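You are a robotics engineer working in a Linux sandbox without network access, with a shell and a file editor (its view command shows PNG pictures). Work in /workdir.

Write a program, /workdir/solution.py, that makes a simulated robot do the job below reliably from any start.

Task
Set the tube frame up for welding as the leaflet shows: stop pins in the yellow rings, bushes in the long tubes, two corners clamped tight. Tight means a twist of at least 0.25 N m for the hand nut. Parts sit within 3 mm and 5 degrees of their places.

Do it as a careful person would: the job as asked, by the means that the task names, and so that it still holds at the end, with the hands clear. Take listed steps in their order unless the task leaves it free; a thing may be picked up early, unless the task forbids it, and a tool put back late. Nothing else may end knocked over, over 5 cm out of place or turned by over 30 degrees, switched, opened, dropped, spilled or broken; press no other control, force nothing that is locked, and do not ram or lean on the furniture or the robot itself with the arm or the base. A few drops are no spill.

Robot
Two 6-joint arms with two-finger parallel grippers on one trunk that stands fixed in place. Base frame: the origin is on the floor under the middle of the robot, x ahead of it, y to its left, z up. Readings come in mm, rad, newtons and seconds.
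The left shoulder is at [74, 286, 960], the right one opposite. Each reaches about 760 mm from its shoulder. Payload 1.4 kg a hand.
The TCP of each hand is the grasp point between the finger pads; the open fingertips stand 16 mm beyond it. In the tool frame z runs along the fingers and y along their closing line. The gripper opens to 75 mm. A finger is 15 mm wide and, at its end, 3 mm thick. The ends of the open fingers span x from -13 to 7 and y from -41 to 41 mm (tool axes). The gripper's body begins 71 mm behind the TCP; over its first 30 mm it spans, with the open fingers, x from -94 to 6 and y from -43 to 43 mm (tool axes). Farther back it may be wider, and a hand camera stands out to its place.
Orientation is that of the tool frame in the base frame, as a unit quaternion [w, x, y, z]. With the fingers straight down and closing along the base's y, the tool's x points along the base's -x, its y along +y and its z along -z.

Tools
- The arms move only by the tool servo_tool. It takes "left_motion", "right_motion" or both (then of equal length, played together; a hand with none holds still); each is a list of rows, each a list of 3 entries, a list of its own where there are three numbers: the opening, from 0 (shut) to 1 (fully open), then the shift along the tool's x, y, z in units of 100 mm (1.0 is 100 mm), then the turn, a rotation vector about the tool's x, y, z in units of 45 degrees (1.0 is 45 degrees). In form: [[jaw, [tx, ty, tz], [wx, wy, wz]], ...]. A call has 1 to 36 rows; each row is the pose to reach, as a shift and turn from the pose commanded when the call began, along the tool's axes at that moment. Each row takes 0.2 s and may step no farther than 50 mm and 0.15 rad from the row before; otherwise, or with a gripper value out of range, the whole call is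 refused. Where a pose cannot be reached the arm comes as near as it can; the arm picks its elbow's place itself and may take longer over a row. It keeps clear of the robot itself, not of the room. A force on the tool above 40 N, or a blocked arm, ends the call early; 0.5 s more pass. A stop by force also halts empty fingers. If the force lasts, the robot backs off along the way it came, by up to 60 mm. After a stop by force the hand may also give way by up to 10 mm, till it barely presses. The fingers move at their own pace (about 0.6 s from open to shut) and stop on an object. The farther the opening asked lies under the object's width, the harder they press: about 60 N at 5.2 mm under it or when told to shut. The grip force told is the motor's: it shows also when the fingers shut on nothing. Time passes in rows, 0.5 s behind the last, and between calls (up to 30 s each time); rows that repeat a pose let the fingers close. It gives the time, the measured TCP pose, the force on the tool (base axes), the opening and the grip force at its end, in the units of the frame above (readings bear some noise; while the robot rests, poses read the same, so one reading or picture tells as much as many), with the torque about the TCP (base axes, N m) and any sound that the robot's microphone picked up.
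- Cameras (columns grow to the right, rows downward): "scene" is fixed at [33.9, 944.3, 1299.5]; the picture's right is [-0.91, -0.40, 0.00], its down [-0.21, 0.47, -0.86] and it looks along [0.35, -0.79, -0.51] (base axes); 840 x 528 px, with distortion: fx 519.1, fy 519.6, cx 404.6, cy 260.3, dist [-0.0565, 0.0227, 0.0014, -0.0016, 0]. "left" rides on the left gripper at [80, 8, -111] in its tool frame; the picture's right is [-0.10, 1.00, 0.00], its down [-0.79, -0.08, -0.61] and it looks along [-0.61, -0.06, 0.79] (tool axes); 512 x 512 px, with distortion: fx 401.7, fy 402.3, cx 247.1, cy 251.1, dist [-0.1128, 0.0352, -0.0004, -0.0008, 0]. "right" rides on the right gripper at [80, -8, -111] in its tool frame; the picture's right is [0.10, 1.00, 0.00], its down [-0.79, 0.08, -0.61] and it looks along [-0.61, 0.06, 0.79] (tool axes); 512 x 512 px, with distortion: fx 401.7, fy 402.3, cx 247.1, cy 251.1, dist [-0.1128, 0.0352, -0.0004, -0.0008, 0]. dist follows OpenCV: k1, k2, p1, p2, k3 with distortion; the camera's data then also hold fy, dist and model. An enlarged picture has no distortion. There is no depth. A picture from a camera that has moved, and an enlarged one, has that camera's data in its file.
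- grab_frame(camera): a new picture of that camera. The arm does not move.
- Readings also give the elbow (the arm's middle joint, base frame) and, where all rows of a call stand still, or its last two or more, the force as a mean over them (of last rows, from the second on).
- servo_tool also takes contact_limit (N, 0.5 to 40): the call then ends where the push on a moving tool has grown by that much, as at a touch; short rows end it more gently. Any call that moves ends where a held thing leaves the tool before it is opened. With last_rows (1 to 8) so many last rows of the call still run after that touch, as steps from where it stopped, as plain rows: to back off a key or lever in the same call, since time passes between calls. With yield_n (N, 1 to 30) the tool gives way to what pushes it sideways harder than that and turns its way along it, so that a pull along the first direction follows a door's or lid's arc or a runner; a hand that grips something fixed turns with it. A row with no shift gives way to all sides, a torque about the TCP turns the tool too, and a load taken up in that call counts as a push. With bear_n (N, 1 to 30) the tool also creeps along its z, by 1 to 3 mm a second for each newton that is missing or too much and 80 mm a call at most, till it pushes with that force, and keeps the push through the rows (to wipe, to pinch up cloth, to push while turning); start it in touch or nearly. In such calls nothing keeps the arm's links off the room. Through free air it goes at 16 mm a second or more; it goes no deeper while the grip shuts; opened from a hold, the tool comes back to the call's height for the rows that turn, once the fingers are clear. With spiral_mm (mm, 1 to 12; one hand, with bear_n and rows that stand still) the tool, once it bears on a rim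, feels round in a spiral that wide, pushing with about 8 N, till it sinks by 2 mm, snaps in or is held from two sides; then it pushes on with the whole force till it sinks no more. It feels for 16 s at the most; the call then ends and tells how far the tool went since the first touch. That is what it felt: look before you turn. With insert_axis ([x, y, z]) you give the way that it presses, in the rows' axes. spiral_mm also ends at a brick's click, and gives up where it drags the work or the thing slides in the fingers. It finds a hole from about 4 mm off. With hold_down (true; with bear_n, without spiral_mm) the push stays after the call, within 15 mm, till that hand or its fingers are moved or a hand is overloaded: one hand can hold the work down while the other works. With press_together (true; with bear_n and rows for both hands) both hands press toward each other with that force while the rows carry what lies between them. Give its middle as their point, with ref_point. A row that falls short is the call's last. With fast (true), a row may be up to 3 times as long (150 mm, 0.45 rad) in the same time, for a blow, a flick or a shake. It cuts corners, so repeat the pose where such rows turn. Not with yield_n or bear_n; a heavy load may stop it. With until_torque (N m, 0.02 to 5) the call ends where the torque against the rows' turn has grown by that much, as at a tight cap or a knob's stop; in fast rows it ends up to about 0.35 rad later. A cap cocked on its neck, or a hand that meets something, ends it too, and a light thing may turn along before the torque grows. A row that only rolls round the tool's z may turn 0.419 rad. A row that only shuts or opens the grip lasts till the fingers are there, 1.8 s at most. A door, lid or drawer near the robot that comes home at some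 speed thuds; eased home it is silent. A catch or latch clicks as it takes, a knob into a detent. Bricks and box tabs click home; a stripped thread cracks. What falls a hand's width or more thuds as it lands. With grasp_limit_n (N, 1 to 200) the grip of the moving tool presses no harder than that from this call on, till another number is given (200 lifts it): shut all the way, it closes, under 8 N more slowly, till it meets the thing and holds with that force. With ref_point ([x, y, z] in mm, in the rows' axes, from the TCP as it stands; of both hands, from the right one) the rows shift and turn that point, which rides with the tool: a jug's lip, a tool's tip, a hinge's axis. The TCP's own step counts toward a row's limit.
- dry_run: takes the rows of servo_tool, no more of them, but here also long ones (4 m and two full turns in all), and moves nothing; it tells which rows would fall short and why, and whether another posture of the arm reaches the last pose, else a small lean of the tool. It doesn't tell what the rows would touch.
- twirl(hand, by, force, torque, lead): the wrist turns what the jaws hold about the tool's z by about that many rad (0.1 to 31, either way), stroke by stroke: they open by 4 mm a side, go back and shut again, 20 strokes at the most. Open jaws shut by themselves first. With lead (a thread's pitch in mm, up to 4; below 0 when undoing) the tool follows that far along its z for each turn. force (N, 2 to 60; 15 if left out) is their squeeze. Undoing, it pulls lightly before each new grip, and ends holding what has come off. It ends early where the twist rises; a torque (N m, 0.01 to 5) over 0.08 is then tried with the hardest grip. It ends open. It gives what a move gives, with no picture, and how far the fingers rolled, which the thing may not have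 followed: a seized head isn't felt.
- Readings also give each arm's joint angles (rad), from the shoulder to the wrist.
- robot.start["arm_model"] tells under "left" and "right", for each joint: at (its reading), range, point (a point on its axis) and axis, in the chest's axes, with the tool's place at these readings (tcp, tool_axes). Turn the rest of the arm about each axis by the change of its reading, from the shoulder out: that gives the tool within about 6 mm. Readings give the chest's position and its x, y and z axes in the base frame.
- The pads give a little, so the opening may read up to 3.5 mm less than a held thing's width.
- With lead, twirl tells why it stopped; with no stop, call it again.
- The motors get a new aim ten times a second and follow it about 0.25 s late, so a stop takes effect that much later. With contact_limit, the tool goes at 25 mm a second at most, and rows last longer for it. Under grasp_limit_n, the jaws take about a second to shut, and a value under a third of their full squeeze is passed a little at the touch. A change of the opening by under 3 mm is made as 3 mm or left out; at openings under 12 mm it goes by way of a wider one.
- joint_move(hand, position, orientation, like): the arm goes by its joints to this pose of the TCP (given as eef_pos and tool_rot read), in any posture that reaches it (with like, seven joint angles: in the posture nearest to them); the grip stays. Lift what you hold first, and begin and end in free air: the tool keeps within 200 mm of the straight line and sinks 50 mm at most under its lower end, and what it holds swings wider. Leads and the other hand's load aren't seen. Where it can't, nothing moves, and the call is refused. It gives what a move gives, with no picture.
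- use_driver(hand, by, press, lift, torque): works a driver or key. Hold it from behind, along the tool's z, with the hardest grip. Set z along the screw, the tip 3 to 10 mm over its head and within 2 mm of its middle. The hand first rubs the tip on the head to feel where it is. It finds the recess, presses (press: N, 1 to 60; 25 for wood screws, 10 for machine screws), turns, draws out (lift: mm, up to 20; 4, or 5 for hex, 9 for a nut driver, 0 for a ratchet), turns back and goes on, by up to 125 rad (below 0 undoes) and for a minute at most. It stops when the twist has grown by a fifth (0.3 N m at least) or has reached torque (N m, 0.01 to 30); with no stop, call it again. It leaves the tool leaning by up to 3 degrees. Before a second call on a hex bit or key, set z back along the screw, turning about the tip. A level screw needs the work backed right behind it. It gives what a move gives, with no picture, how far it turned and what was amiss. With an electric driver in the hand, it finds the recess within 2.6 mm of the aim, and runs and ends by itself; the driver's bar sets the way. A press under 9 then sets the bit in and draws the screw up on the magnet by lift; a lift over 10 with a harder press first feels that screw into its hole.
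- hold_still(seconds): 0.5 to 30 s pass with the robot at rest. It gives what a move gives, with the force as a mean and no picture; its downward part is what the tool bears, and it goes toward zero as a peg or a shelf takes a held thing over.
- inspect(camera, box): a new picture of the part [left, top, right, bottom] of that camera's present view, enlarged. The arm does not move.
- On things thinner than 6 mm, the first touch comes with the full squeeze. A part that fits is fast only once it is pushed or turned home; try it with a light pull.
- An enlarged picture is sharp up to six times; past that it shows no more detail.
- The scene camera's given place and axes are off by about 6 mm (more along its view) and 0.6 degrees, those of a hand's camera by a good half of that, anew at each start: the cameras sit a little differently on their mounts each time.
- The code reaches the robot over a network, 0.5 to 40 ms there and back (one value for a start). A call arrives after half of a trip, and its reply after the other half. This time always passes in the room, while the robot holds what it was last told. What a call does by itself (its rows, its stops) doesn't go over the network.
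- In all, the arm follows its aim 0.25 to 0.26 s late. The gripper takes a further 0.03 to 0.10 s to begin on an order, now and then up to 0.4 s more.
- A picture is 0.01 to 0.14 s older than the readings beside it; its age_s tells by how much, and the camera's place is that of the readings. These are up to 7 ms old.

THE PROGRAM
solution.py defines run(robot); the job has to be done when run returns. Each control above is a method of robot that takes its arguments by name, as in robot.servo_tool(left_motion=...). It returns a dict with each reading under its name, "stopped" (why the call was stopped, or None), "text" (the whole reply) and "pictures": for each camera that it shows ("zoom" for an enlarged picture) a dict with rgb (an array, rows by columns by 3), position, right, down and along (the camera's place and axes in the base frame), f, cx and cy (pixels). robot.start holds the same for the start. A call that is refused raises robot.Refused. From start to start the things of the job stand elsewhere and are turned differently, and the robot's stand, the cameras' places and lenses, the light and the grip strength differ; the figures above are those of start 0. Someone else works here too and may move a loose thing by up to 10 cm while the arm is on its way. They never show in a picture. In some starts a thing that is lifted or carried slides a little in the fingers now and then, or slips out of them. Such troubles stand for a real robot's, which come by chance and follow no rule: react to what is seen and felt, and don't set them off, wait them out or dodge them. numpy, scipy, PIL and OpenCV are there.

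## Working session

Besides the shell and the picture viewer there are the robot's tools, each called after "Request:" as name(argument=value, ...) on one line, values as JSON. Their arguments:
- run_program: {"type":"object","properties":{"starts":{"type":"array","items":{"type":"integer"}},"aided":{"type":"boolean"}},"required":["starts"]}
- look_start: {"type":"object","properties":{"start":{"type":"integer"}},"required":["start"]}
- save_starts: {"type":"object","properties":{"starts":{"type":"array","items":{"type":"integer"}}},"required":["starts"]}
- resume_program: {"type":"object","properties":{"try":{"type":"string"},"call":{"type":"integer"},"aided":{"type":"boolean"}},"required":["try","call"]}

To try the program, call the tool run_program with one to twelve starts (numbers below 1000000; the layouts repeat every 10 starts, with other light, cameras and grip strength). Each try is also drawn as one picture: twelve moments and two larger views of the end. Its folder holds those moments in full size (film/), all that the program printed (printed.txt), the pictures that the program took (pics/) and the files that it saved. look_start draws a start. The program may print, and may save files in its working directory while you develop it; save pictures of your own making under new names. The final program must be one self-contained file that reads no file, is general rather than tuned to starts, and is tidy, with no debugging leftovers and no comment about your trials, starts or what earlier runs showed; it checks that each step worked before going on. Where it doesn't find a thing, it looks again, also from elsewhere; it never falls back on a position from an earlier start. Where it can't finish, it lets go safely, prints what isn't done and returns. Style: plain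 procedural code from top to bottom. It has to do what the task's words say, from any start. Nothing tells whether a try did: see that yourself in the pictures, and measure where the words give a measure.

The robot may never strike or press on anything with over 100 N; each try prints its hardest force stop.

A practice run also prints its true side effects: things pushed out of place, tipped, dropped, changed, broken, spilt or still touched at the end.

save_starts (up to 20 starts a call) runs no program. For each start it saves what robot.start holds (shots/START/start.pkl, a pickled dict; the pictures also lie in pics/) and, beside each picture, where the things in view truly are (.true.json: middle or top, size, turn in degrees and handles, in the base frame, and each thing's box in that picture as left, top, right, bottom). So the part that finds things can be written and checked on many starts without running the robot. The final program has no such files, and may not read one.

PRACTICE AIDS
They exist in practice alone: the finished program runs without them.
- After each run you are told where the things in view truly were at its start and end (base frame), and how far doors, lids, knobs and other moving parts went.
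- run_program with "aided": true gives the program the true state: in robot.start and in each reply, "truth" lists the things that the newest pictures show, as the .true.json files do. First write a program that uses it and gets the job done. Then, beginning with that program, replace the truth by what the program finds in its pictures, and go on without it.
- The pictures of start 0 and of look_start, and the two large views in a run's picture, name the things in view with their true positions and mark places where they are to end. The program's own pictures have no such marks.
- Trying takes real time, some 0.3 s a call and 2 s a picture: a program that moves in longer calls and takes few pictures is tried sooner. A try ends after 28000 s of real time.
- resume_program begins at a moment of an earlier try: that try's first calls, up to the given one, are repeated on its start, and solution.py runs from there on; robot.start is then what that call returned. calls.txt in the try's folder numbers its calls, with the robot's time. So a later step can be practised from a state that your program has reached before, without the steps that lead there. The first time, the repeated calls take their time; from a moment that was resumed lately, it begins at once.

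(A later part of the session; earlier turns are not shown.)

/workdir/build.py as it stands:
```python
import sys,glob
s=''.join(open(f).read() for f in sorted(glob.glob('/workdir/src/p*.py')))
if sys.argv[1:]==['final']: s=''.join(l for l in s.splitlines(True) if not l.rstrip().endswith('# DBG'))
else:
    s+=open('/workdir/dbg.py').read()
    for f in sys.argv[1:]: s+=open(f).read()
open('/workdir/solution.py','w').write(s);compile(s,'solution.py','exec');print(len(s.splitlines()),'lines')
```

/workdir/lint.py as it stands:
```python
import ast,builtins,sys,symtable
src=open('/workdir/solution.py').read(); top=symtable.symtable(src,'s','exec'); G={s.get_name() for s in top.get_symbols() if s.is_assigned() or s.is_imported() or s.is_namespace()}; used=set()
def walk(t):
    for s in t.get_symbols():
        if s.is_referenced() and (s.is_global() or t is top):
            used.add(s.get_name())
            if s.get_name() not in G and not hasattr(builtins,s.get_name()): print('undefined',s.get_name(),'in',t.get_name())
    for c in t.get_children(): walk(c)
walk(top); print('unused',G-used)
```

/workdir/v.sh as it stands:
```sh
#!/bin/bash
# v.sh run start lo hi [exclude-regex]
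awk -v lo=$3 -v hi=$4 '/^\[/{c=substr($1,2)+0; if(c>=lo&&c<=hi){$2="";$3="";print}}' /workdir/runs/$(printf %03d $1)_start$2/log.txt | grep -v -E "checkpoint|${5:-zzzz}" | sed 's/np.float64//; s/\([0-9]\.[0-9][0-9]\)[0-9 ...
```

```bash
cd /workdir; ./v.sh 33 97 731 1100 'trim|settled|sight|closed|seen|grip' 110
```

```text
[731 MOVE right 2.8 [37/0>38/0 gaps [5, 5]]
[743 dip [ 2.12 -0.31 6.56] [-0.03 0.32 -4.88 0. 1.19 -0.01] [ 0.02 0.22 -0.52 -0.8 0.09 0.22]
[744 pushed [ 0.11 -0.49 22.37 0.24 0.34 0.12] [ 0.08 0.08 0.04 -1.31 0.02 0.11]
[745 pushed [ 0.52 0.8 0.33 0.19 -0.52 -0.15] [-0.06 0.19 0.09 -1.49 0. 0.09]
[749 PUT bar 0.88 [ 0. -0. 0.05] [-0.77 -0.39 0.02]
[749 MOVE right 2.8 [38/0>38/0 gaps [5, 5]]
[767 dip [ 2.69 -0.97 6.36] [-0.46 0.7 -6.46 0.03 1.41 0.21] [ 0. 0.19 -0.68 -0.61 -0.03 0.07]
[768 pushed [-0.1 0.52 0.32 0.22 0.55 0.2 ] [-0.03 0.09 -0.08 -1.1 -0.15 -0.02]
[772 PUT bar 0.88 [-0. -0. -0.25] [-0.03 -0.65 -0.02]
[772 MOVE right 3.1 [41/0>41/0 gaps [5, 5]]
[789 dip [2.62 0.05 7.79] [-0.21 0.74 -6.16 -0.33 1.42 0.58] [ 0.06 0.04 -0.6 -1.13 -0.1 0.04]
[790 pushed [ 0.37 1.61 1.86 -0.17 0.59 0.3 ] [-0.13 0.16 -0.03 -1.4 -0.4 -0.02]
[794 PUT bar 0.89 [-0. -0. 0.6] [-0.29 -0.09 -0.26]
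[794 MOVE right 2.8 [38/0>38/0 gaps [5, 5]]
[810 dip [ 3.53 -0.23 7.84] [-0.5 -0.12 -6.33 0.11 1.37 0.42] [-0.02 0.11 -0.59 -1.23 -0.22 0.06]
[811 pushed [-0.19 -1.28 1.81 0.32 0.46 0.63] [ 0.08 0.23 0.16 -1.62 -0.21 -0.05]
[815 PUT bar 0.89 [ 0. -0. -0.39] [-0.2 0.07 -0.07]
[815 MOVE right 2.1 [30/0>29/0 gaps [5, 5]]
[827 dip [ 2.42 -0.34 6.72] [ 0.08 1.22 -6.42 -0.19 1.28 0.58] [ 0.04 0. -0.45 -0.53 -0.03 -0.08]
[828 pushed [ 1.95 0.1 10.05 -0.01 0.23 0.61] [ 0.11 1.63 1.08 -3.28 -0.02 -0.08]
[829 pushed [ 2.13 1.22 10.11 -0.09 -0.52 0.39] [ 0.03 2.04 1.12 -4.04 0.05 -0.06]
[830 PLUMB [ 0.23 0.93 10.38 -0.16 -0.22 0.72] [ 0.14 0.62 0.23 0.34 0.09 -0.03]
[831 pushed [ 0.92 1.31 0.64 0.04 -1.06 0.44] [ 0.02 0.35 0.11 -1.2 -0.09 -0.01]
[835 PUT bar 0.93 [ 0. -0. -0.4] [-0.72 0.23 -0.38]
[835 MOVE right 6.4 [44/0>44/0 gaps [3, 3]]
[854 dip [ 3.26 -0.46 9.26] [-0.38 0.92 -5.82 -0.22 1.21 0.43] [ 0.12 0.22 -0.47 -1.46 0.04 0.03]
[855 pushed [ 0.33 1.2 2.81 -0.03 0.58 0.14] [-0.02 0.25 0.29 -2.22 -0.24 0.03]
[856 pushed [ 0.13 1.44 1.05 0.05 -0.33 0.02] [-0.05 0.03 0.1 -1.65 -0.25 0.02]
[860 PUT bar 0.93 [-0. 0. -0.34] [-0.13 -0.75 -0.25]
[860 MOVE right 2.8 [37/0>38/0 gaps [5, 5]]
[875 dip [ 3.37 -0.42 7.47] [ 0.2 0.19 -6.07 0.25 1.36 0.21] [ 0.01 0.06 -0.63 -1.09 -0.1 -0.05]
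[876 pushed [ 2.03 0.4 10.29 0.4 -0. 0.14] [-0.06 1.89 0.61 -3.24 -0.18 -0.17]
[877 pushed [ 2.06 -0.07 9.99 0.39 -1.17 0.2 ] [ 0.06 2.44 0.58 -4. 0.06 -0.15]
[878 PLUMB [ 1.66 1.31 10.8 0.22 -1.03 0.23] [-0.04 0.63 0.33 0.76 0.14 -0.11]
[879 pushed [ 1.96 -0.49 10.21 0.53 -2.25 0.23] [ 0.1 2.48 0.6 -3.99 0.14 -0.02]
[880 PLUMB [ 1.6 1.83 11.18 0.32 -2.14 0.18] [-0.13 0.71 0.3 0.85 0.08 -0.15]
[881 pushed [ 1.88 -0.55 10.3 0.7 -3.43 0.12] [ 0.06 2.58 0.52 -3.92 0.08 0.03]
[885 PUT bar 0.88 [ 0. -0. 1.91] [-0.17 -0.73 -0.17]
[885 MOVE right 1.5 [20/0>20/0 gaps [5, 5]]
[899 dip [ 2.96 -0.71 6.63] [-0.14 1.02 -6.71 -0.14 1.51 0.25] [ 0.01 0.26 -0.53 -0.06 0.07 -0.06]
[900 pushed [ 0.07 0.51 10.29 0.03 1.07 0.24] [ 0.01 1.69 1. -3.1 -0.04 -0.08]
[901 pushed [ 0.3 0.53 10.05 0.11 0.62 0.17] [-0.01 1.78 1.05 -3.25 -0.07 -0.07]
[902 PLUMB [-0.21 1.38 8.72 0.11 0.76 0.1 ] [-0.08 0.34 -0.12 0.67 0.05 -0.06]
[903 pushed [ 0.55 1.19 -0.42 0.27 0.25 0.05] [-0.11 0.3 0. -0.62 -0.06 -0.09]
[907 PUT bar 0.92 [-0. 0. -0.23] [ 0.54 0.54 -0.49]
[907 MOVE washer [ 272.67 -379.3 -29.5 ] [-50. 100.] right 2.8 [44/0>44/0 gaps [8, 8]]
[925 dip [ 2.49 -0.3 6.23] [-0.02 0.21 -5.23 0.09 0.95 0.22] [-0.04 0.62 -0.29 0.76 -0.22 -0. ]
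[926 pushed [ 0.14 -0.01 0.89 0.25 0.07 0.12] [-0.06 0.5 0.56 -0.15 -0.3 -0.01]
[929 PUT washer 0.93 [ 0. -0. -0.] [-0.47 -0.15 0.05]
[929 memory 162 cpu 10.28 real 402.71
```

```bash
cd /workdir && python3 build.py final && python3 lint.py; awk 'length>120' solution.py; cp -r src old/src_034; python3 build.py
```

```text
2357 lines
unused {'_', 'run'}
2443 lines
```

Request:
run_program(starts=[100,101,102,103,104,105,106,107,108,109])

```text
start 100: the program ran to its end; ended at 1979 s after 1139 calls; force stops 0; side effects: none; picture: runs/034_start100/film.png
truly, at the start (base frame, mm): stop pin middle [313.0, -107.0, 760.0], turned 51.0 degrees; stop pin middle [700.0, -170.0, 760.0], turned -135.0 degrees; stop pin middle [505.0, -374.0, 760.0], turned 91.0 degrees; stop pin middle [496.0, -248.0, 760.0], turned -127.0 degrees; stop pin middle [686.0, -276.0, 760.0], turned -146.0 degrees; stop pin middle [398.0, -315.0, 760.0], turned 119.0 degrees; stop pin middle [555.0, -397.0, 752.0], turned 180.0 degrees; stop pin middle [667.0, -241.0, 752.0], turned 90.0 degrees; long tube middle [477.0, 293.0, 752.0], turned 0.0 degrees; long tube middle [588.0, 356.0, 752.0], turned 5.0 degrees; short tube middle [378.0, 566.0, 752.0], turned -14.0 degrees; short tube middle [575.0, 445.0, 752.0], turned -11.0 degrees; bronze bush middle [624.0, -454.0, 759.0], turned 106.0 degrees; clamp bar middle [490.0, -158.0, 747.0], turned -106.0 degrees; thick washer middle [740.0, -375.0, 744.0], turned -96.0 degrees; bronze bush middle [642.0, -334.0, 751.0], turned 84.0 degrees
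truly, at the end (base frame, mm): stop pin middle [380.0, 0.0, 775.0], turned -10.0 degrees; stop pin middle [380.0, 200.0, 775.0], turned 71.0 degrees; stop pin middle [430.0, -50.0, 775.0], turned -28.0 degrees; stop pin middle [580.0, 0.0, 775.0], turned -45.0 degrees; stop pin middle [530.0, -50.0, 775.0], turned 53.0 degrees; stop pin middle [580.0, 200.0, 775.0], turned -127.0 degrees; long tube middle [556.0, 100.0, 786.0], turned 90.0 degrees; long tube middle [404.0, 100.0, 786.0], turned -90.0 degrees; short tube middle [480.0, 226.0, 786.0], turned -180.0 degrees; short tube middle [479.0, -25.0, 786.0], turned 0.0 degrees; bronze bush middle [404.0, 100.0, 794.0], turned 117.0 degrees; clamp bar middle [529.0, 0.0, 806.0], turned -135.0 degrees; thick washer middle [430.0, 200.0, 817.0], turned -35.0 degrees; bronze bush middle [556.0, 99.0, 794.0], turned 96.0 degrees; clamp bar middle [430.0, 199.0, 806.0], turned 44.0 degrees; thick washer middle [529.0, 0.0, 817.0], turned 1.0 degrees

start 101: the program ran to its end; ended at 1751 s after 952 calls; force stops 0; side effects: none; picture: runs/034_start101/film.png
truly, at the start (base frame, mm): stop pin middle [541.0, -132.0, 760.0], turned -175.0 degrees; stop pin middle [216.0, -325.0, 760.0], turned -23.0 degrees; stop pin middle [246.0, -605.0, 760.0], turned -60.0 degrees; stop pin middle [360.0, -516.0, 760.0], turned 117.0 degrees; stop pin middle [393.0, -661.0, 760.0], turned -72.0 degrees; stop pin middle [545.0, -694.0, 760.0], turned -104.0 degrees; stop pin middle [310.0, -542.0, 760.0], turned -137.0 degrees; stop pin middle [397.0, -530.0, 752.0], turned 111.0 degrees; long tube middle [414.0, 91.0, 752.0], turned 180.0 degrees; long tube middle [380.0, 20.0, 752.0], turned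 -5.0 degrees; short tube middle [440.0, 313.0, 752.0], turned -137.0 degrees; short tube middle [500.0, 167.0, 752.0], turned -21.0 degrees; bronze bush middle [597.0, -565.0, 759.0], turned -21.0 degrees; clamp bar middle [435.0, -753.0, 747.0], turned -110.0 degrees; thick washer middle [337.0, -719.0, 744.0], turned -161.0 degrees; bronze bush middle [301.0, -397.0, 759.0], turned -28.0 degrees
truly, at the end (base frame, mm): stop pin middle [480.0, -100.0, 775.0], turned 5.0 degrees; stop pin middle [280.0, -100.0, 775.0], turned -42.0 degrees; stop pin middle [280.0, -300.0, 775.0], turned 100.0 degrees; stop pin middle [330.0, -350.0, 775.0], turned 57.0 degrees; stop pin middle [480.0, -300.0, 775.0], turned -2.0 degrees; stop pin middle [430.0, -50.0, 775.0], turned -64.0 degrees; stop pin middle [430.0, -350.0, 775.0], turned -107.0 degrees; stop pin middle [330.0, -50.0, 775.0], turned -94.0 degrees; long tube middle [455.0, -200.0, 786.0], turned 90.0 degrees; long tube middle [305.0, -199.0, 786.0], turned -90.0 degrees; short tube middle [382.0, -74.0, 786.0], turned -180.0 degrees; short tube middle [381.0, -326.0, 786.0], turned 0.0 degrees; bronze bush middle [456.0, -200.0, 794.0], turned 8.0 degrees; clamp bar middle [330.0, -100.0, 806.0], turned -136.0 degrees; thick washer middle [330.0, -100.0, 817.0], turned 44.0 degrees; bronze bush middle [305.0, -199.0, 794.0], turned 72.0 degrees

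start 102: the program ran to its end; ended at 2014 s after 1152 calls; force stops 0; side effects: none; picture: runs/034_start102/film.png
truly, at the start (base frame, mm): stop pin middle [509.0, -140.0, 760.0], turned 172.0 degrees; stop pin middle [340.0, -217.0, 760.0], turned 169.0 degrees; stop pin middle [490.0, -321.0, 760.0], turned -172.0 degrees; stop pin middle [441.0, -304.0, 760.0], turned 7.0 degrees; stop pin middle [481.0, -388.0, 760.0], turned 37.0 degrees; stop pin middle [700.0, -324.0, 760.0], turned 19.0 degrees; stop pin middle [782.0, -404.0, 752.0], turned -12.0 degrees; stop pin middle [464.0, -218.0, 760.0], turned 141.0 degrees; long tube middle [589.0, 330.0, 752.0], turned 179.0 degrees; long tube middle [506.0, 276.0, 752.0], turned -5.0 degrees; short tube middle [658.0, 474.0, 752.0], turned -177.0 degrees; short tube middle [431.0, 433.0, 752.0], turned 34.0 degrees; bronze bush middle [537.0, -367.0, 759.0], turned 8.0 degrees; clamp bar middle [571.0, -502.0, 747.0], turned -80.0 degrees; thick washer middle [473.0, -447.0, 744.0], turned 20.0 degrees; bronze bush middle [520.0, -275.0, 759.0], turned -34.0 degrees
truly, at the end (base frame, mm): stop pin middle [480.0, 200.0, 775.0], turned -60.0 degrees; stop pin middle [430.0, -50.0, 775.0], turned -101.0 degrees; stop pin middle [430.0, 150.0, 775.0], turned -43.0 degrees; stop pin middle [630.0, -50.0, 775.0], turned 145.0 degrees; stop pin middle [580.0, 200.0, 775.0], turned 56.0 degrees; stop pin middle [630.0, 150.0, 775.0], turned -93.0 degrees; long tube middle [606.0, 50.0, 786.0], turned 90.0 degrees; long tube middle [455.0, 50.0, 786.0], turned -90.0 degrees; short tube middle [530.0, 176.0, 786.0], turned -180.0 degrees; short tube middle [529.0, -75.0, 786.0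], turned 0.0 degrees; bronze bush middle [606.0, 50.0, 794.0], turned -43.0 degrees; clamp bar middle [480.0, 150.0, 806.0], turned 45.0 degrees; thick washer middle [580.0, -50.0, 817.0], turned -26.0 degrees; bronze bush middle [455.0, 49.0, 794.0], turned -104.0 degrees; clamp bar middle [579.0, -50.0, 806.0], turned 45.0 degrees; thick washer middle [480.0, 150.0, 817.0], turned -45.0 degrees

start 103: the program ran to its end; ended at 1806 s after 998 calls; force stops 0; side effects: none; picture: runs/034_start103/film.png
truly, at the start (base frame, mm): stop pin middle [448.0, -357.0, 760.0], turned -162.0 degrees; stop pin middle [510.0, -303.0, 760.0], turned -128.0 degrees; stop pin middle [674.0, 5.0, 752.0], turned -41.0 degrees; stop pin middle [652.0, -94.0, 760.0], turned -24.0 degrees; stop pin middle [311.0, -222.0, 760.0], turned 37.0 degrees; stop pin middle [534.0, -395.0, 752.0], turned 87.0 degrees; stop pin middle [697.0, -362.0, 760.0], turned 70.0 degrees; stop pin middle [359.0, -209.0, 760.0], turned 72.0 degrees; long tube middle [459.0, 391.0, 752.0], turned -179.0 degrees; long tube middle [526.0, 315.0, 752.0], turned 2.0 degrees; short tube middle [551.0, 597.0, 752.0], turned -61.0 degrees; short tube middle [367.0, 446.0, 752.0], turned 0.0 degrees; bronze bush middle [755.0, -277.0, 759.0], turned 136.0 degrees; clamp bar middle [714.0, -189.0, 747.0], turned -99.0 degrees; thick washer middle [642.0, -39.0, 744.0], turned 34.0 degrees; bronze bush middle [697.0, -414.0, 759.0], turned 98.0 degrees
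truly, at the end (base frame, mm): stop pin middle [380.0, 200.0, 775.0], turned -2.0 degrees; stop pin middle [580.0, 200.0, 775.0], turned 178.0 degrees; stop pin middle [580.0, 0.0, 775.0], turned -44.0 degrees; stop pin middle [380.0, 0.0, 775.0], turned 119.0 degrees; stop pin middle [530.0, 251.0, 775.0], turned -154.0 degrees; stop pin middle [430.0, 250.0, 775.0], turned 130.0 degrees; stop pin middle [430.0, -50.0, 775.0], turned 41.0 degrees; long tube middle [556.0, 100.0, 786.0], turned 90.0 degrees; long tube middle [405.0, 100.0, 786.0], turned -90.0 degrees; short tube middle [481.0, 225.0, 786.0], turned -180.0 degrees; short tube middle [479.0, -25.0, 786.0], turned 0.0 degrees; bronze bush middle [555.0, 100.0, 794.0], turned 165.0 degrees; clamp bar middle [430.0, 200.0, 806.0], turned -135.0 degrees; thick washer middle [530.0, 0.0, 817.0], turned 62.0 degrees; bronze bush middle [405.0, 100.0, 794.0], turned 107.0 degrees; clamp bar middle [529.0, 0.0, 806.0], turned 46.0 degrees

start 104: the program ran to its end; ended at 1872 s after 1119 calls; force stops 0; side effects: none; picture: runs/034_start104/film.png
truly, at the start (base frame, mm): stop pin middle [331.0, -110.0, 760.0], turned 149.0 degrees; stop pin middle [457.0, -152.0, 760.0], turned -166.0 degrees; stop pin middle [731.0, -215.0, 760.0], turned 78.0 degrees; stop pin middle [502.0, -226.0, 760.0], turned 99.0 degrees; stop pin middle [381.0, -185.0, 760.0], turned 133.0 degrees; stop pin middle [391.0, -318.0, 760.0], turned 66.0 degrees; stop pin middle [725.0, -298.0, 760.0], turned 126.0 degrees; stop pin middle [741.0, -395.0, 760.0], turned -59.0 degrees; long tube middle [522.0, 345.0, 752.0], turned -178.0 degrees; long tube middle [492.0, 292.0, 752.0], turned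 -3.0 degrees; short tube middle [618.0, 530.0, 752.0], turned 142.0 degrees; short tube middle [569.0, 428.0, 752.0], turned 177.0 degrees; bronze bush middle [501.0, -319.0, 759.0], turned -170.0 degrees; clamp bar middle [593.0, -466.0, 747.0], turned 178.0 degrees; thick washer middle [357.0, -304.0, 744.0], turned -52.0 degrees; bronze bush middle [475.0, -391.0, 759.0], turned 107.0 degrees
truly, at the end (base frame, mm): stop pin middle [430.0, -50.0, 775.0], turned 9.0 degrees; stop pin middle [580.0, 200.0, 775.0], turned 88.0 degrees; stop pin middle [430.0, 150.0, 775.0], turned -167.0 degrees; stop pin middle [630.0, -50.0, 775.0], turned 155.0 degrees; stop pin middle [480.0, 200.0, 775.0], turned 145.0 degrees; stop pin middle [630.0, 150.0, 775.0], turned -69.0 degrees; long tube middle [606.0, 51.0, 786.0], turned 90.0 degrees; long tube middle [454.0, 49.0, 786.0], turned -90.0 degrees; short tube middle [529.0, -75.0, 786.0], turned 0.0 degrees; short tube middle [529.0, 175.0, 786.0], turned -180.0 degrees; clamp bar middle [480.0, 150.0, 806.0], turned -135.0 degrees; bronze bush middle [605.0, 50.0, 794.0], turned -124.0 degrees; clamp bar middle [579.0, -50.0, 806.0], turned -136.0 degrees; thick washer middle [581.0, -50.0, 817.0], turned 59.0 degrees; hand nut middle [480.0, 150.0, 837.0], turned 72.0 degrees; hand nut middle [580.0, -50.0, 837.0], turned -147.0 degrees

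start 105: the program ran to its end; ended at 1469 s after 695 calls; force stops 0; side effects: none; picture: runs/034_start105/film.png
truly, at the start (base frame, mm): stop pin middle [449.0, -218.0, 760.0], turned -72.0 degrees; stop pin middle [333.0, -377.0, 760.0], turned -75.0 degrees; stop pin middle [345.0, -235.0, 760.0], turned -64.0 degrees; stop pin middle [633.0, -187.0, 760.0], turned 34.0 degrees; stop pin middle [499.0, -239.0, 771.0], turned -79.0 degrees; stop pin middle [493.0, -440.0, 760.0], turned 39.0 degrees; stop pin middle [446.0, -139.0, 760.0], turned 104.0 degrees; stop pin middle [281.0, -167.0, 760.0], turned 87.0 degrees; long tube middle [406.0, 398.0, 752.0], turned -178.0 degrees; long tube middle [406.0, 298.0, 752.0], turned -1.0 degrees; short tube middle [361.0, 624.0, 752.0], turned 68.0 degrees; short tube middle [325.0, 488.0, 752.0], turned 14.0 degrees; bronze bush middle [294.0, -294.0, 759.0], turned -103.0 degrees; clamp bar middle [270.0, -44.0, 747.0], turned 114.0 degrees; thick washer middle [408.0, -298.0, 744.0], turned -156.0 degrees; bronze bush middle [492.0, -101.0, 751.0], turned 151.0 degrees
truly, at the end (base frame, mm): stop pin middle [480.0, -50.0, 775.0], turned -12.0 degrees; stop pin middle [380.0, 250.0, 775.0], turned 106.0 degrees; stop pin middle [330.0, 200.0, 775.0], turned 56.0 degrees; stop pin middle [554.0, -108.0, 752.0], turned -89.0 degrees; stop pin middle [530.0, 0.0, 775.0], turned 2.0 degrees; stop pin middle [480.0, 250.0, 775.0], turned -45.0 degrees; stop pin middle [380.0, -50.0, 775.0], turned -26.0 degrees; stop pin middle [330.0, 0.0, 775.0], turned -43.0 degrees; long tube middle [406.0, 398.0, 752.0], turned -178.0 degrees; long tube middle [406.0, 298.0, 752.0],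 turned -1.0 degrees; bronze bush middle [294.0, -294.0, 759.0], turned -103.0 degrees; clamp bar middle [270.0, -44.0, 747.0], turned 114.0 degrees; thick washer middle [408.0, -298.0, 744.0], turned -156.0 degrees; bronze bush middle [492.0, -102.0, 751.0], turned 151.0 degrees; clamp bar middle [365.0, -123.0, 747.0], turned -31.0 degrees; thick washer middle [395.0, -214.0, 744.0], turned -60.0 degrees
Not done: 1 of 8 of the kind pin are not set.
Not done: 2 of 2 of the kind long tube are not set.
Not done: 2 of 2 of the kind short tube are not set.
Not done: 2 of 2 of the kind bush are not set.
Not done: 2 of 2 of the kind bar are not set.
Not done: 2 of 2 of the kind washer are not set.
Not done: 2 of 2 of the kind nut are not set.

start 106: the program ran to its end; ended at 2116 s after 1228 calls; force stops 0; side effects: none; picture: runs/034_start106/film.png
truly, at the start (base frame, mm): stop pin middle [638.0, 63.0, 760.0], turned -24.0 degrees; stop pin middle [554.0, -98.0, 760.0], turned 65.0 degrees; stop pin middle [392.0, -213.0, 760.0], turned -82.0 degrees; stop pin middle [385.0, -296.0, 760.0], turned 139.0 degrees; stop pin middle [415.0, -132.0, 760.0], turned 97.0 degrees; stop pin middle [451.0, -288.0, 760.0], turned 95.0 degrees; stop pin middle [650.0, -195.0, 760.0], turned 143.0 degrees; stop pin middle [658.0, -419.0, 760.0], turned -109.0 degrees; long tube middle [519.0, 406.0, 752.0], turned 175.0 degrees; long tube middle [524.0, 317.0, 752.0], turned 2.0 degrees; short tube middle [524.0, 623.0, 752.0], turned 81.0 degrees; short tube middle [455.0, 478.0, 752.0], turned -5.0 degrees; bronze bush middle [540.0, -435.0, 759.0], turned 66.0 degrees; clamp bar middle [322.0, -9.0, 747.0], turned -88.0 degrees; thick washer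 middle [420.0, -375.0, 744.0], turned 135.0 degrees; bronze bush middle [296.0, -100.0, 759.0], turned -104.0 degrees
truly, at the end (base frame, mm): stop pin middle [580.0, 0.0, 775.0], turned -5.0 degrees; stop pin middle [530.0, 251.0, 775.0], turned 15.0 degrees; stop pin middle [380.0, 0.0, 775.0], turned 161.0 degrees; stop pin middle [380.0, 200.0, 775.0], turned 108.0 degrees; stop pin middle [430.0, 251.0, 775.0], turned 172.0 degrees; stop pin middle [580.0, 200.0, 775.0], turned 154.0 degrees; long tube middle [555.0, 99.0, 786.0], turned 90.0 degrees; long tube middle [405.0, 100.0, 786.0], turned -90.0 degrees; short tube middle [481.0, 225.0, 786.0], turned 180.0 degrees; short tube middle [480.0, -25.0, 786.0], turned 0.0 degrees; bronze bush middle [555.0, 99.0, 794.0], turned 46.0 degrees; clamp bar middle [430.0, 200.0, 806.0], turned 46.0 degrees; thick washer middle [430.0, 200.0, 817.0], turned -151.0 degrees; bronze bush middle [405.0, 100.0, 794.0], turned -24.0 degrees; clamp bar middle [529.0, 0.0, 806.0], turned 45.0 degrees; thick washer middle [530.0, 0.0, 817.0], turned 84.0 degrees

start 107: the program ran to its end; ended at 2072 s after 1139 calls; force stops 0; side effects: none; picture: runs/034_start107/film.png
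truly, at the start (base frame, mm): stop pin middle [247.0, -394.0, 760.0], turned -19.0 degrees; stop pin middle [356.0, -661.0, 760.0], turned -71.0 degrees; stop pin middle [534.0, -337.0, 760.0], turned 28.0 degrees; stop pin middle [514.0, -714.0, 760.0], turned -91.0 degrees; stop pin middle [562.0, -536.0, 760.0], turned 0.0 degrees; stop pin middle [292.0, -533.0, 760.0], turned 142.0 degrees; stop pin middle [459.0, -719.0, 760.0], turned -111.0 degrees; stop pin middle [291.0, -603.0, 760.0], turned 104.0 degrees; long tube middle [404.0, 310.0, 752.0], turned 176.0 degrees; long tube middle [401.0, 30.0, 752.0], turned 8.0 degrees; short tube middle [394.0, 229.0, 752.0], turned -172.0 degrees; short tube middle [522.0, 139.0, 752.0], turned -156.0 degrees; bronze bush middle [586.0, -475.0, 759.0], turned -78.0 degrees; clamp bar middle [397.0, -446.0, 747.0], turned 79.0 degrees; thick washer middle [651.0, -578.0, 744.0], turned -103.0 degrees; bronze bush middle [256.0, -474.0, 759.0], turned -100.0 degrees
truly, at the end (base frame, mm): stop pin middle [330.0, -350.0, 775.0], turned 72.0 degrees; stop pin middle [280.0, -100.0, 775.0], turned 79.0 degrees; stop pin middle [480.0, -300.0, 775.0], turned 57.0 degrees; stop pin middle [330.0, -50.0, 775.0], turned 49.0 degrees; stop pin middle [480.0, -100.0, 775.0], turned 34.0 degrees; stop pin middle [430.0, -350.0, 775.0], turned -157.0 degrees; stop pin middle [430.0, -50.0, 775.0], turned -91.0 degrees; stop pin middle [280.0, -300.0, 775.0], turned -86.0 degrees; long tube middle [306.0, -201.0, 786.0], turned -90.0 degrees; long tube middle [456.0, -200.0, 786.0], turned 90.0 degrees; short tube middle [381.0, -325.0, 786.0], turned 0.0 degrees; short tube middle [380.0, -74.0, 786.0], turned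 180.0 degrees; bronze bush middle [455.0, -200.0, 794.0], turned -58.0 degrees; clamp bar middle [430.0, -300.0, 806.0], turned -134.0 degrees; thick washer middle [330.0, -100.0, 817.0], turned 88.0 degrees; bronze bush middle [306.0, -200.0, 794.0], turned -80.0 degrees

start 108: the program ran to its end; ended at 2147 s after 1142 calls; force stops 0; side effects: none; picture: runs/034_start108/film.png
truly, at the start (base frame, mm): stop pin middle [372.0, -256.0, 760.0], turned -11.0 degrees; stop pin middle [425.0, -102.0, 760.0], turned -160.0 degrees; stop pin middle [314.0, -175.0, 760.0], turned -16.0 degrees; stop pin middle [447.0, -381.0, 760.0], turned -17.0 degrees; stop pin middle [403.0, -302.0, 760.0], turned -80.0 degrees; stop pin middle [301.0, -341.0, 760.0], turned -153.0 degrees; stop pin middle [514.0, -281.0, 760.0], turned -29.0 degrees; stop pin middle [697.0, -244.0, 760.0], turned -164.0 degrees; long tube middle [599.0, 395.0, 752.0], turned -179.0 degrees; long tube middle [400.0, 322.0, 752.0], turned 172.0 degrees; short tube middle [547.0, 581.0, 752.0], turned -53.0 degrees; short tube middle [374.0, 471.0, 752.0], turned 0.0 degrees; bronze bush middle [753.0, -398.0, 759.0], turned -97.0 degrees; clamp bar middle [473.0, -197.0, 747.0], turned -87.0 degrees; thick washer middle [318.0, -386.0, 744.0], turned 25.0 degrees; bronze bush middle [428.0, -217.0, 759.0], turned 9.0 degrees
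truly, at the end (base frame, mm): stop pin middle [380.0, 200.0, 775.0], turned -30.0 degrees; stop pin middle [430.0, -50.0, 775.0], turned 108.0 degrees; stop pin middle [380.0, 0.0, 775.0], turned -136.0 degrees; stop pin middle [430.0, 250.0, 775.0], turned -96.0 degrees; stop pin middle [580.0, 0.0, 775.0], turned -169.0 degrees; stop pin middle [580.0, 200.0, 775.0], turned 27.0 degrees; stop pin middle [530.0, 250.0, 775.0], turned -174.0 degrees; long tube middle [404.0, 100.0, 786.0], turned -90.0 degrees; long tube middle [556.0, 100.0, 786.0], turned 90.0 degrees; short tube middle [481.0, 225.0, 786.0], turned 180.0 degrees; short tube middle [481.0, -26.0, 786.0], turned 0.0 degrees; bronze bush middle [556.0, 100.0, 794.0], turned -17.0 degrees; clamp bar middle [529.0, 0.0, 806.0], turned -135.0 degrees; thick washer middle [530.0, 0.0, 817.0], turned 99.0 degrees; bronze bush middle [404.0, 99.0, 794.0], turned 119.0 degrees; clamp bar middle [430.0, 201.0, 806.0], turned -135.0 degrees

start 109: the program ran to its end; ended at 1905 s after 1164 calls; force stops 0; side effects: none; picture: runs/034_start109/film.png
truly, at the start (base frame, mm): stop pin middle [520.0, -458.0, 760.0], turned 2.0 degrees; stop pin middle [496.0, -189.0, 760.0], turned 128.0 degrees; stop pin middle [489.0, -412.0, 760.0], turned 50.0 degrees; stop pin middle [472.0, -352.0, 760.0], turned 117.0 degrees; stop pin middle [342.0, -142.0, 760.0], turned -132.0 degrees; stop pin middle [595.0, -461.0, 760.0], turned -125.0 degrees; stop pin middle [615.0, -143.0, 760.0], turned 91.0 degrees; stop pin middle [536.0, -375.0, 752.0], turned 90.0 degrees; long tube middle [532.0, 358.0, 752.0], turned -5.0 degrees; long tube middle [544.0, 271.0, 752.0], turned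 -7.0 degrees; short tube middle [571.0, 509.0, 752.0], turned -76.0 degrees; short tube middle [398.0, 521.0, 752.0], turned 90.0 degrees; bronze bush middle [680.0, -78.0, 759.0], turned 126.0 degrees; clamp bar middle [756.0, -348.0, 747.0], turned 6.0 degrees; thick washer middle [371.0, -277.0, 744.0], turned -162.0 degrees; bronze bush middle [612.0, -511.0, 759.0], turned -166.0 degrees
truly, at the end (base frame, mm): stop pin middle [480.0, 200.0, 775.0], turned -38.0 degrees; stop pin middle [480.0, -100.0, 775.0], turned 88.0 degrees; stop pin middle [430.0, 150.0, 775.0], turned -150.0 degrees; stop pin middle [430.0, -50.0, 775.0], turned -102.0 degrees; stop pin middle [630.0, -50.0, 775.0], turned -55.0 degrees; stop pin middle [580.0, 200.0, 775.0], turned 2.0 degrees; stop pin middle [630.0, 150.0, 775.0], turned -175.0 degrees; long tube middle [605.0, 50.0, 786.0], turned 90.0 degrees; long tube middle [455.0, 51.0, 786.0], turned -90.0 degrees; short tube middle [530.0, 176.0, 786.0], turned -180.0 degrees; short tube middle [530.0, -75.0, 786.0], turned 0.0 degrees; bronze bush middle [605.0, 50.0, 794.0], turned 136.0 degrees; clamp bar middle [579.0, -50.0, 806.0], turned 45.0 degrees; thick washer middle [580.0, -50.0, 817.0], turned 142.0 degrees; bronze bush middle [455.0, 51.0, 794.0], turned -136.0 degrees; clamp bar middle [480.0, 149.0, 806.0], turned -134.0 degrees
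```

```bash
cd /workdir; for s in 100 101 102 103 104 105 106 107 108 109; do echo "== $s: $(cat runs/034_start$s/printed.txt | head -3 | tr '\n' ' ') MISS $(grep -c ' MISS ' runs/034_start$s/log.txt) nudges $(grep -c NUDGE runs/034_start$s/log.txt)"; grep -E "MISHAP|DRAG |SEARCH|twist" runs/034_start$s/log.txt | cut -c1-150 | head -14; done
```

```text
== 100:  MISS 9 nudges 2
[481 776s 27:24] DRAG long tube [ -3.03 193.07 -21.5 ] [-0.  0.  1.] left 1.9 0.5 4.44 [ 0. 45.  0.] [10. 20. 15.]
[824 1301s 38:28] DRAG washer [ 260.46 -475.45  -29.5 ] [-0. -0.  1.] right 3.92 2.08 8.1 [-56.29 -32.5    0.  ] [340.  60.  75.]
[1023 1712s 46:37]   twist 4 -1.51 [ 0.49 -1.12  1.15 -1.57  2.56  2.52] [0.05 0.   0.39]
[1024 1714s 46:40]   twist 7 -4.3 [ 0.58 -1.11  1.1  -1.48  2.85  2.62] [ 0.06 -0.05  0.45]
[1025 1715s 46:42]   twist 10 -6.68 [ 0.75 -1.1   1.17 -1.63  3.47  3.11] [ 0.12 -0.06  0.59]
[1116 1940s 51:21]   twist 4 -0.6 [-0.41  0.86 -0.86 -0.37 -0.16  4.18] [-0.36 -0.14  0.58]
[1117 1941s 51:23]   twist 7 -1.99 [-0.66  0.61 -0.61 -0.89 -0.45  5.54] [0.25 0.17 0.65]
== 101:  MISS 2 nudges 3
[268 490s 21:08] SEARCH pin []
[839 1486s 42:37]   twist 4 -0.39 [-0.51  0.17 -0.45  0.11 -0.03  3.68] [-0.23 -0.36  0.51]
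[840 1488s 42:41]   twist 7 -1.07 [-0.76  0.88 -0.57  0.25 -0.07  5.75] [-0.14 -0.15  0.8 ]
[932 1711s 47:47]   twist 4 -0.42 [-0.62  0.1  -0.5   0.11 -0.03  4.02] [0.15 0.04 0.45]
[933 1713s 47:52]   twist 7 -2.26 [-0.74  0.16 -0.41  0.04 -0.05  5.05] [ 0.14 -0.12  0.71]
== 102:  MISS 3 nudges 6
[240 400s 19:31] MISHAP a pin is not where it should be
[300 481s 20:57] DRAG pin [ 251.71 -454.21  -22.  ] [-0.2  -0.98  0.  ] right 11.1 8.01 8 [-103.92  -60.      0.  ] [330.   67.5  75. ]
[321 524s 21:54] DRAG pin [ 166.59 -492.57  -22.  ] [-0.32 -0.95 -0.  ] right 3.27 2.71 24 [-15.39 -42.29   0.  ] [350.  40. -90.]
[825 1303s 37:49] DRAG washer [ 262.11 -404.98  -29.5 ] [-0. -0.  1.] right 7.8 3.41 3 [-84.57  30.78   0.  ] [ 10.   62.5 -75. ]
[1032 1738s 46:21]   twist 4 -3.04 [ 0.47  1.14 -0.98  1.    1.5   1.57] [0.21 0.03 0.35]
[1033 1739s 46:24]   twist 7 -6.0 [ 0.47  1.13 -0.88  0.88  1.65  1.68] [0.19 0.13 0.35]
[1034 1740s 46:27]   twist 10 -8.85 [ 0.57  1.23 -0.96  1.04  2.    2.1 ] [0.23 0.07 0.71]
[1129 1972s 51:22]   twist 4 -0.38 [-0.33  0.65 -0.69  0.07 -0.07  3.2 ] [-0.4  -0.25  0.37]
[1130 1974s 51:24]   twist 7 -1.74 [-0.53  0.58 -0.84 -0.35 -0.37  4.63] [ 0.03 -0.23  0.75]
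== 103:  MISS 4 nudges 4
[181 312s 17:35] MISHAP a pin is not where it was left
[264 461s 20:26] DRAG pin [194.5  -95.23 -22.  ] [ 0.67  0.74 -0.  ] left 10.72 8.39 8 [-20.84 118.18   0.  ] [310.  50.  60.]
[594 960s 30:22] MISHAP the right arm stopped: stopped in row 7 (right hand): the held thing left the tool; the commanded pose is now the measured one
[625 1009s 31:34] DRAG bar [ 235.29 -288.88  -27.  ] [-0.  0.  1.] right 4.32 3.72 14 [-61.08  22.23   0.  ] [350.  40.  90.]
[699 1137s 34:38] DRAG washer [ 162.4  -139.26  -29.5 ] [-0.  0.  1.] right 2.21 1.43 8.1 [ 15.39 -42.29   0.  ] [40. 40. 30.]
[877 1531s 41:54]   twist 4 -1.46 [ 0.6  -1.29  1.34 -1.6   2.2   2.62] [0.12 0.04 0.45]
[878 1533s 41:57]   twist 7 -4.35 [ 0.66 -1.09  0.8  -0.86  2.46  2.6 ] [0.07 0.22 0.52]
[879 1534s 41:59]   twist 10 -6.78 [ 0.73 -1.14  0.84 -0.91  2.89  3.05] [0.2  0.15 0.6 ]
[971 1763s 46:46]   twist 4 -0.28 [-0.33  0.48 -1.27 -0.07 -0.03  3.08] [-0.39 -0.33  0.35]
[972 1765s 46:50]   twist 7 -0.85 [-0.62  0.37 -1.11 -0.42 -0.2   5.21] [-0.14 -0.1   0.6 ]
== 104:  MISS 4 nudges 3
[992 1585s 43:37]   twist 4 -0.9 [ 0.58 -0.22  0.61 -0.72  2.27  3.47] [0.24 0.1  0.59]
[993 1586s 43:40]   twist 7 -3.53 [ 0.66 -0.88  0.29 -0.41  2.57  3.81] [0.29 0.07 0.71]
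[1085 1814s 49:03]   twist 4 -2.13 [-0.15  0.61 -0.51  0.21 -0.04  1.6 ] [-0.23 -0.36  0.15]
[1086 1816s 49:07]   twist 7 -4.43 [-0.5   0.84 -0.93  0.52 -0.06  2.3 ] [0.2  0.39 0.14]
[1087 1817s 49:11]   twist 10 -7.54 [-0.48  0.85 -0.89  0.46  0.14  2.3 ] [-0.22 -0.22  0.16]
[1098 1837s 49:41]   twist 4 -0.35 [-0.48  0.56 -0.48 -0.06 -0.02  3.73] [-0.5  -0.27  0.57]
[1099 1838s 49:44]   twist 7 -1.8 [-0.65  0.43 -0.33 -0.34 -0.16  5.1 ] [-0.4  -0.19  0.76]
== 105: Not done: 1 of 8 of the kind pin are not set. Not done: 2 of 2 of the kind long tube are not set. Not done: 2 of 2 of the kind short tube are not set.  MISS 1 nudges 0
[161 288s 16:46] MISHAP a pin is not where it was left
[282 481s 20:32] MISHAP the right arm stopped: stopped in row 12 (right hand): the held thing left the tool; the commanded pose is now the measured on
[308 556s 22:23] SEARCH pin []
[385 728s 25:44] MISHAP the fingers did not close on a pin
[420 814s 27:54] SEARCH pin []
[490 978s 31:25] SEARCH pin []
[549 1119s 34:48] SEARCH pin []
[626 1298s 38:28] SEARCH pin []
== 106:  MISS 9 nudges 6
[169 283s 17:13] MISHAP the right arm stopped: stopped in row 7 (right hand): the held thing left the tool; the commanded pose is now the measured one
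[413 647s 24:05] MISHAP the left arm stopped: stopped in row 8 (left hand): the held thing left the tool; the commanded pose is now the measured one
[762 1157s 35:09] DRAG bar [ 182.45 -181.03  -27.  ] [-0.  0.  1.] right 7.48 6.52 14 [-45.   0.   0.] [ 0. 40. 75.]
[783 1210s 36:04] DRAG bar [ 168.16 -179.09  -27.  ] [-0. -0.  1.] right 5.77 5.03 14 [-23.49   8.55   0.  ] [ 20.  40. -45.]
[1096 1812s 48:41]   twist 4 -0.31 [-0.22 -0.96  0.78 -0.12 -0.1   3.47] [0.02 0.42 0.42]
[1097 1814s 48:46]   twist 7 -0.91 [-0.68 -0.96  0.73  0.1  -0.27  5.71] [0.07 0.23 0.82]
[1201 2071s 53:14]   twist 4 -1.51 [ 0.39  1.13 -1.43  2.07  2.5   3.31] [ 0.1  -0.25  0.74]
== 107:  MISS 2 nudges 4
[114 208s 15:02] MISHAP the fingers did not get down beside a pin
[578 916s 29:52] DRAG bar [ 333.87 -338.3   -27.  ] [0. 0. 1.] right 12.52 9.85 8 [-65.   0.   0.] [ 30.  60. -75.]
[594 955s 30:42] DRAG bar [ 315.73 -341.88  -27.  ] [0. 0. 1.] right 4.31 3.47 14 [-23.49  -8.55   0.  ] [ 0. 50. 75.]
[678 1106s 34:14] MISHAP the right arm stopped: stopped in row 8 (right hand): the held thing left the tool; the commanded pose is now the measured on
[687 1119s 34:32] DRAG washer [ 249.86 -247.72  -21.  ] [ 0.31 -0.95 -0.  ] right 29.46 29.12 24 [-88.63  15.63   0.  ] [340.  25.  75.]
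[725 1196s 35:52] SEARCH washer []
[796 1340s 38:39] DRAG washer [ 223.9  -239.03  -21.  ] [-0.28 -0.96  0.  ] right 3.97 3.79 24 [-42.29  15.39   0.  ] [330.  20.  75.]
[811 1374s 39:18] DRAG washer [ 183.78 -221.38  -21.  ] [0.44 0.9  0.  ] right 27.09 26.95 24 [ -20.84 -118.18    0.  ] [ 0. 15. 15.]
[1020 1804s 49:12]   twist 4 -0.33 [-0.51  0.18 -0.54  0.02 -0.03  3.35] [-0.31 -0.18  0.38]
[1021 1805s 49:15]   twist 7 -1.32 [-0.72  0.84 -0.76  0.23 -0.08  5.14] [-0.11  0.01  0.62]
[1116 2032s 53:19]   twist 4 -0.59 [-0.55 -0.31 -1.17 -0.54 -0.17  3.66] [-0.09 -0.46  0.47]
[1117 2033s 53:21]   twist 7 -1.96 [-0.71 -0.46 -0.94 -0.25 -0.27  5.13] [-0.19  0.    0.7 ]
== 108:  MISS 2 nudges 4
[301 547s 22:53] SEARCH pin []
[375 710s 26:10] MISHAP a pin is not where it should be
[764 1335s 39:25] MISHAP a bar is not where it should be
[831 1453s 41:43] DRAG washer [ 303.06 -296.39  -29.5 ] [0. 0. 1.] right 7.0 2.81 3 [-120.    0.    0.] [ 30.   62.5 -75. ]
[833 1459s 41:48] MISHAP a washer is not where it should be
[844 1480s 42:10] DRAG washer [ 303.76 -294.42  -29.5 ] [-0. -0.  1.] right 9.54 4.27 3 [-91.93 -77.13   0.  ] [ 40.   62.5 -75. ]
[1020 1857s 50:33]   twist 4 -0.31 [-0.54  0.7  -0.82  0.23 -0.08  3.39] [ 0.03 -0.02  0.41]
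[1021 1858s 50:36]   twist 7 -1.77 [-0.7   0.56 -0.64  0.07 -0.16  4.76] [0.16 0.2  0.53]
[1022 1859s 50:39]   twist 10 -4.02 [-0.73  0.82 -0.89  0.24 -0.11  5.48] [0.17 0.16 0.73]
[1116 2105s 54:30]   twist 4 -1.87 [ 0.47 -1.44  1.27 -1.    2.45  2.79] [ 0.02 -0.15  0.42]
[1117 2106s 54:33]   twist 7 -4.78 [ 0.49 -1.34  1.07 -0.75  2.5   2.86] [-0.02 -0.17  0.47]
[1118 2107s 54:34]   twist 10 -7.49 [ 0.62 -1.24  0.71 -0.22  2.9   3.06] [0.17 0.11 0.57]
== 109:  MISS 7 nudges 5
[838 1231s 35:51] DRAG nut [ 249.9  -227.99  -19.  ] [0. 0. 1.] right 7.83 4.21 8 [-77.94  45.     0.  ] [ 30.   67.5 -75. ]
[955 1496s 40:50]   twist 4 -2.16 [-0.08  0.86 -0.79  0.2  -0.04  1.56] [-0.24 -0.65  0.08]
[956 1498s 40:52]   twist 7 -5.12 [-0.21  0.72 -0.58  0.03 -0.31  1.46] [-0.36 -0.55  0.05]
[957 1499s 40:54]   twist 10 -7.68 [-0.57  0.97 -1.    0.47 -0.44  1.9 ] [-0.04  0.25  0.08]
[982 1552s 41:59]   twist 4 -0.36 [-0.58  0.58 -0.36 -0.07 -0.03  3.6 ] [-0.41 -0.08  0.42]
[983 1554s 42:01]   twist 7 -1.38 [-0.78  0.76 -0.76  0.13 -0.12  5.38] [-0.09 -0.17  0.72]
[1141 1869s 48:50]   twist 4 -1.32 [ 0.51 -1.39  0.33 -0.26  1.46  3.08] [0.15 0.11 0.44]
[1142 1870s 48:52]   twist 7 -3.9 [ 0.55 -1.46  0.4  -0.4   1.64  3.51] [ 0.25 -0.02  0.69]
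```

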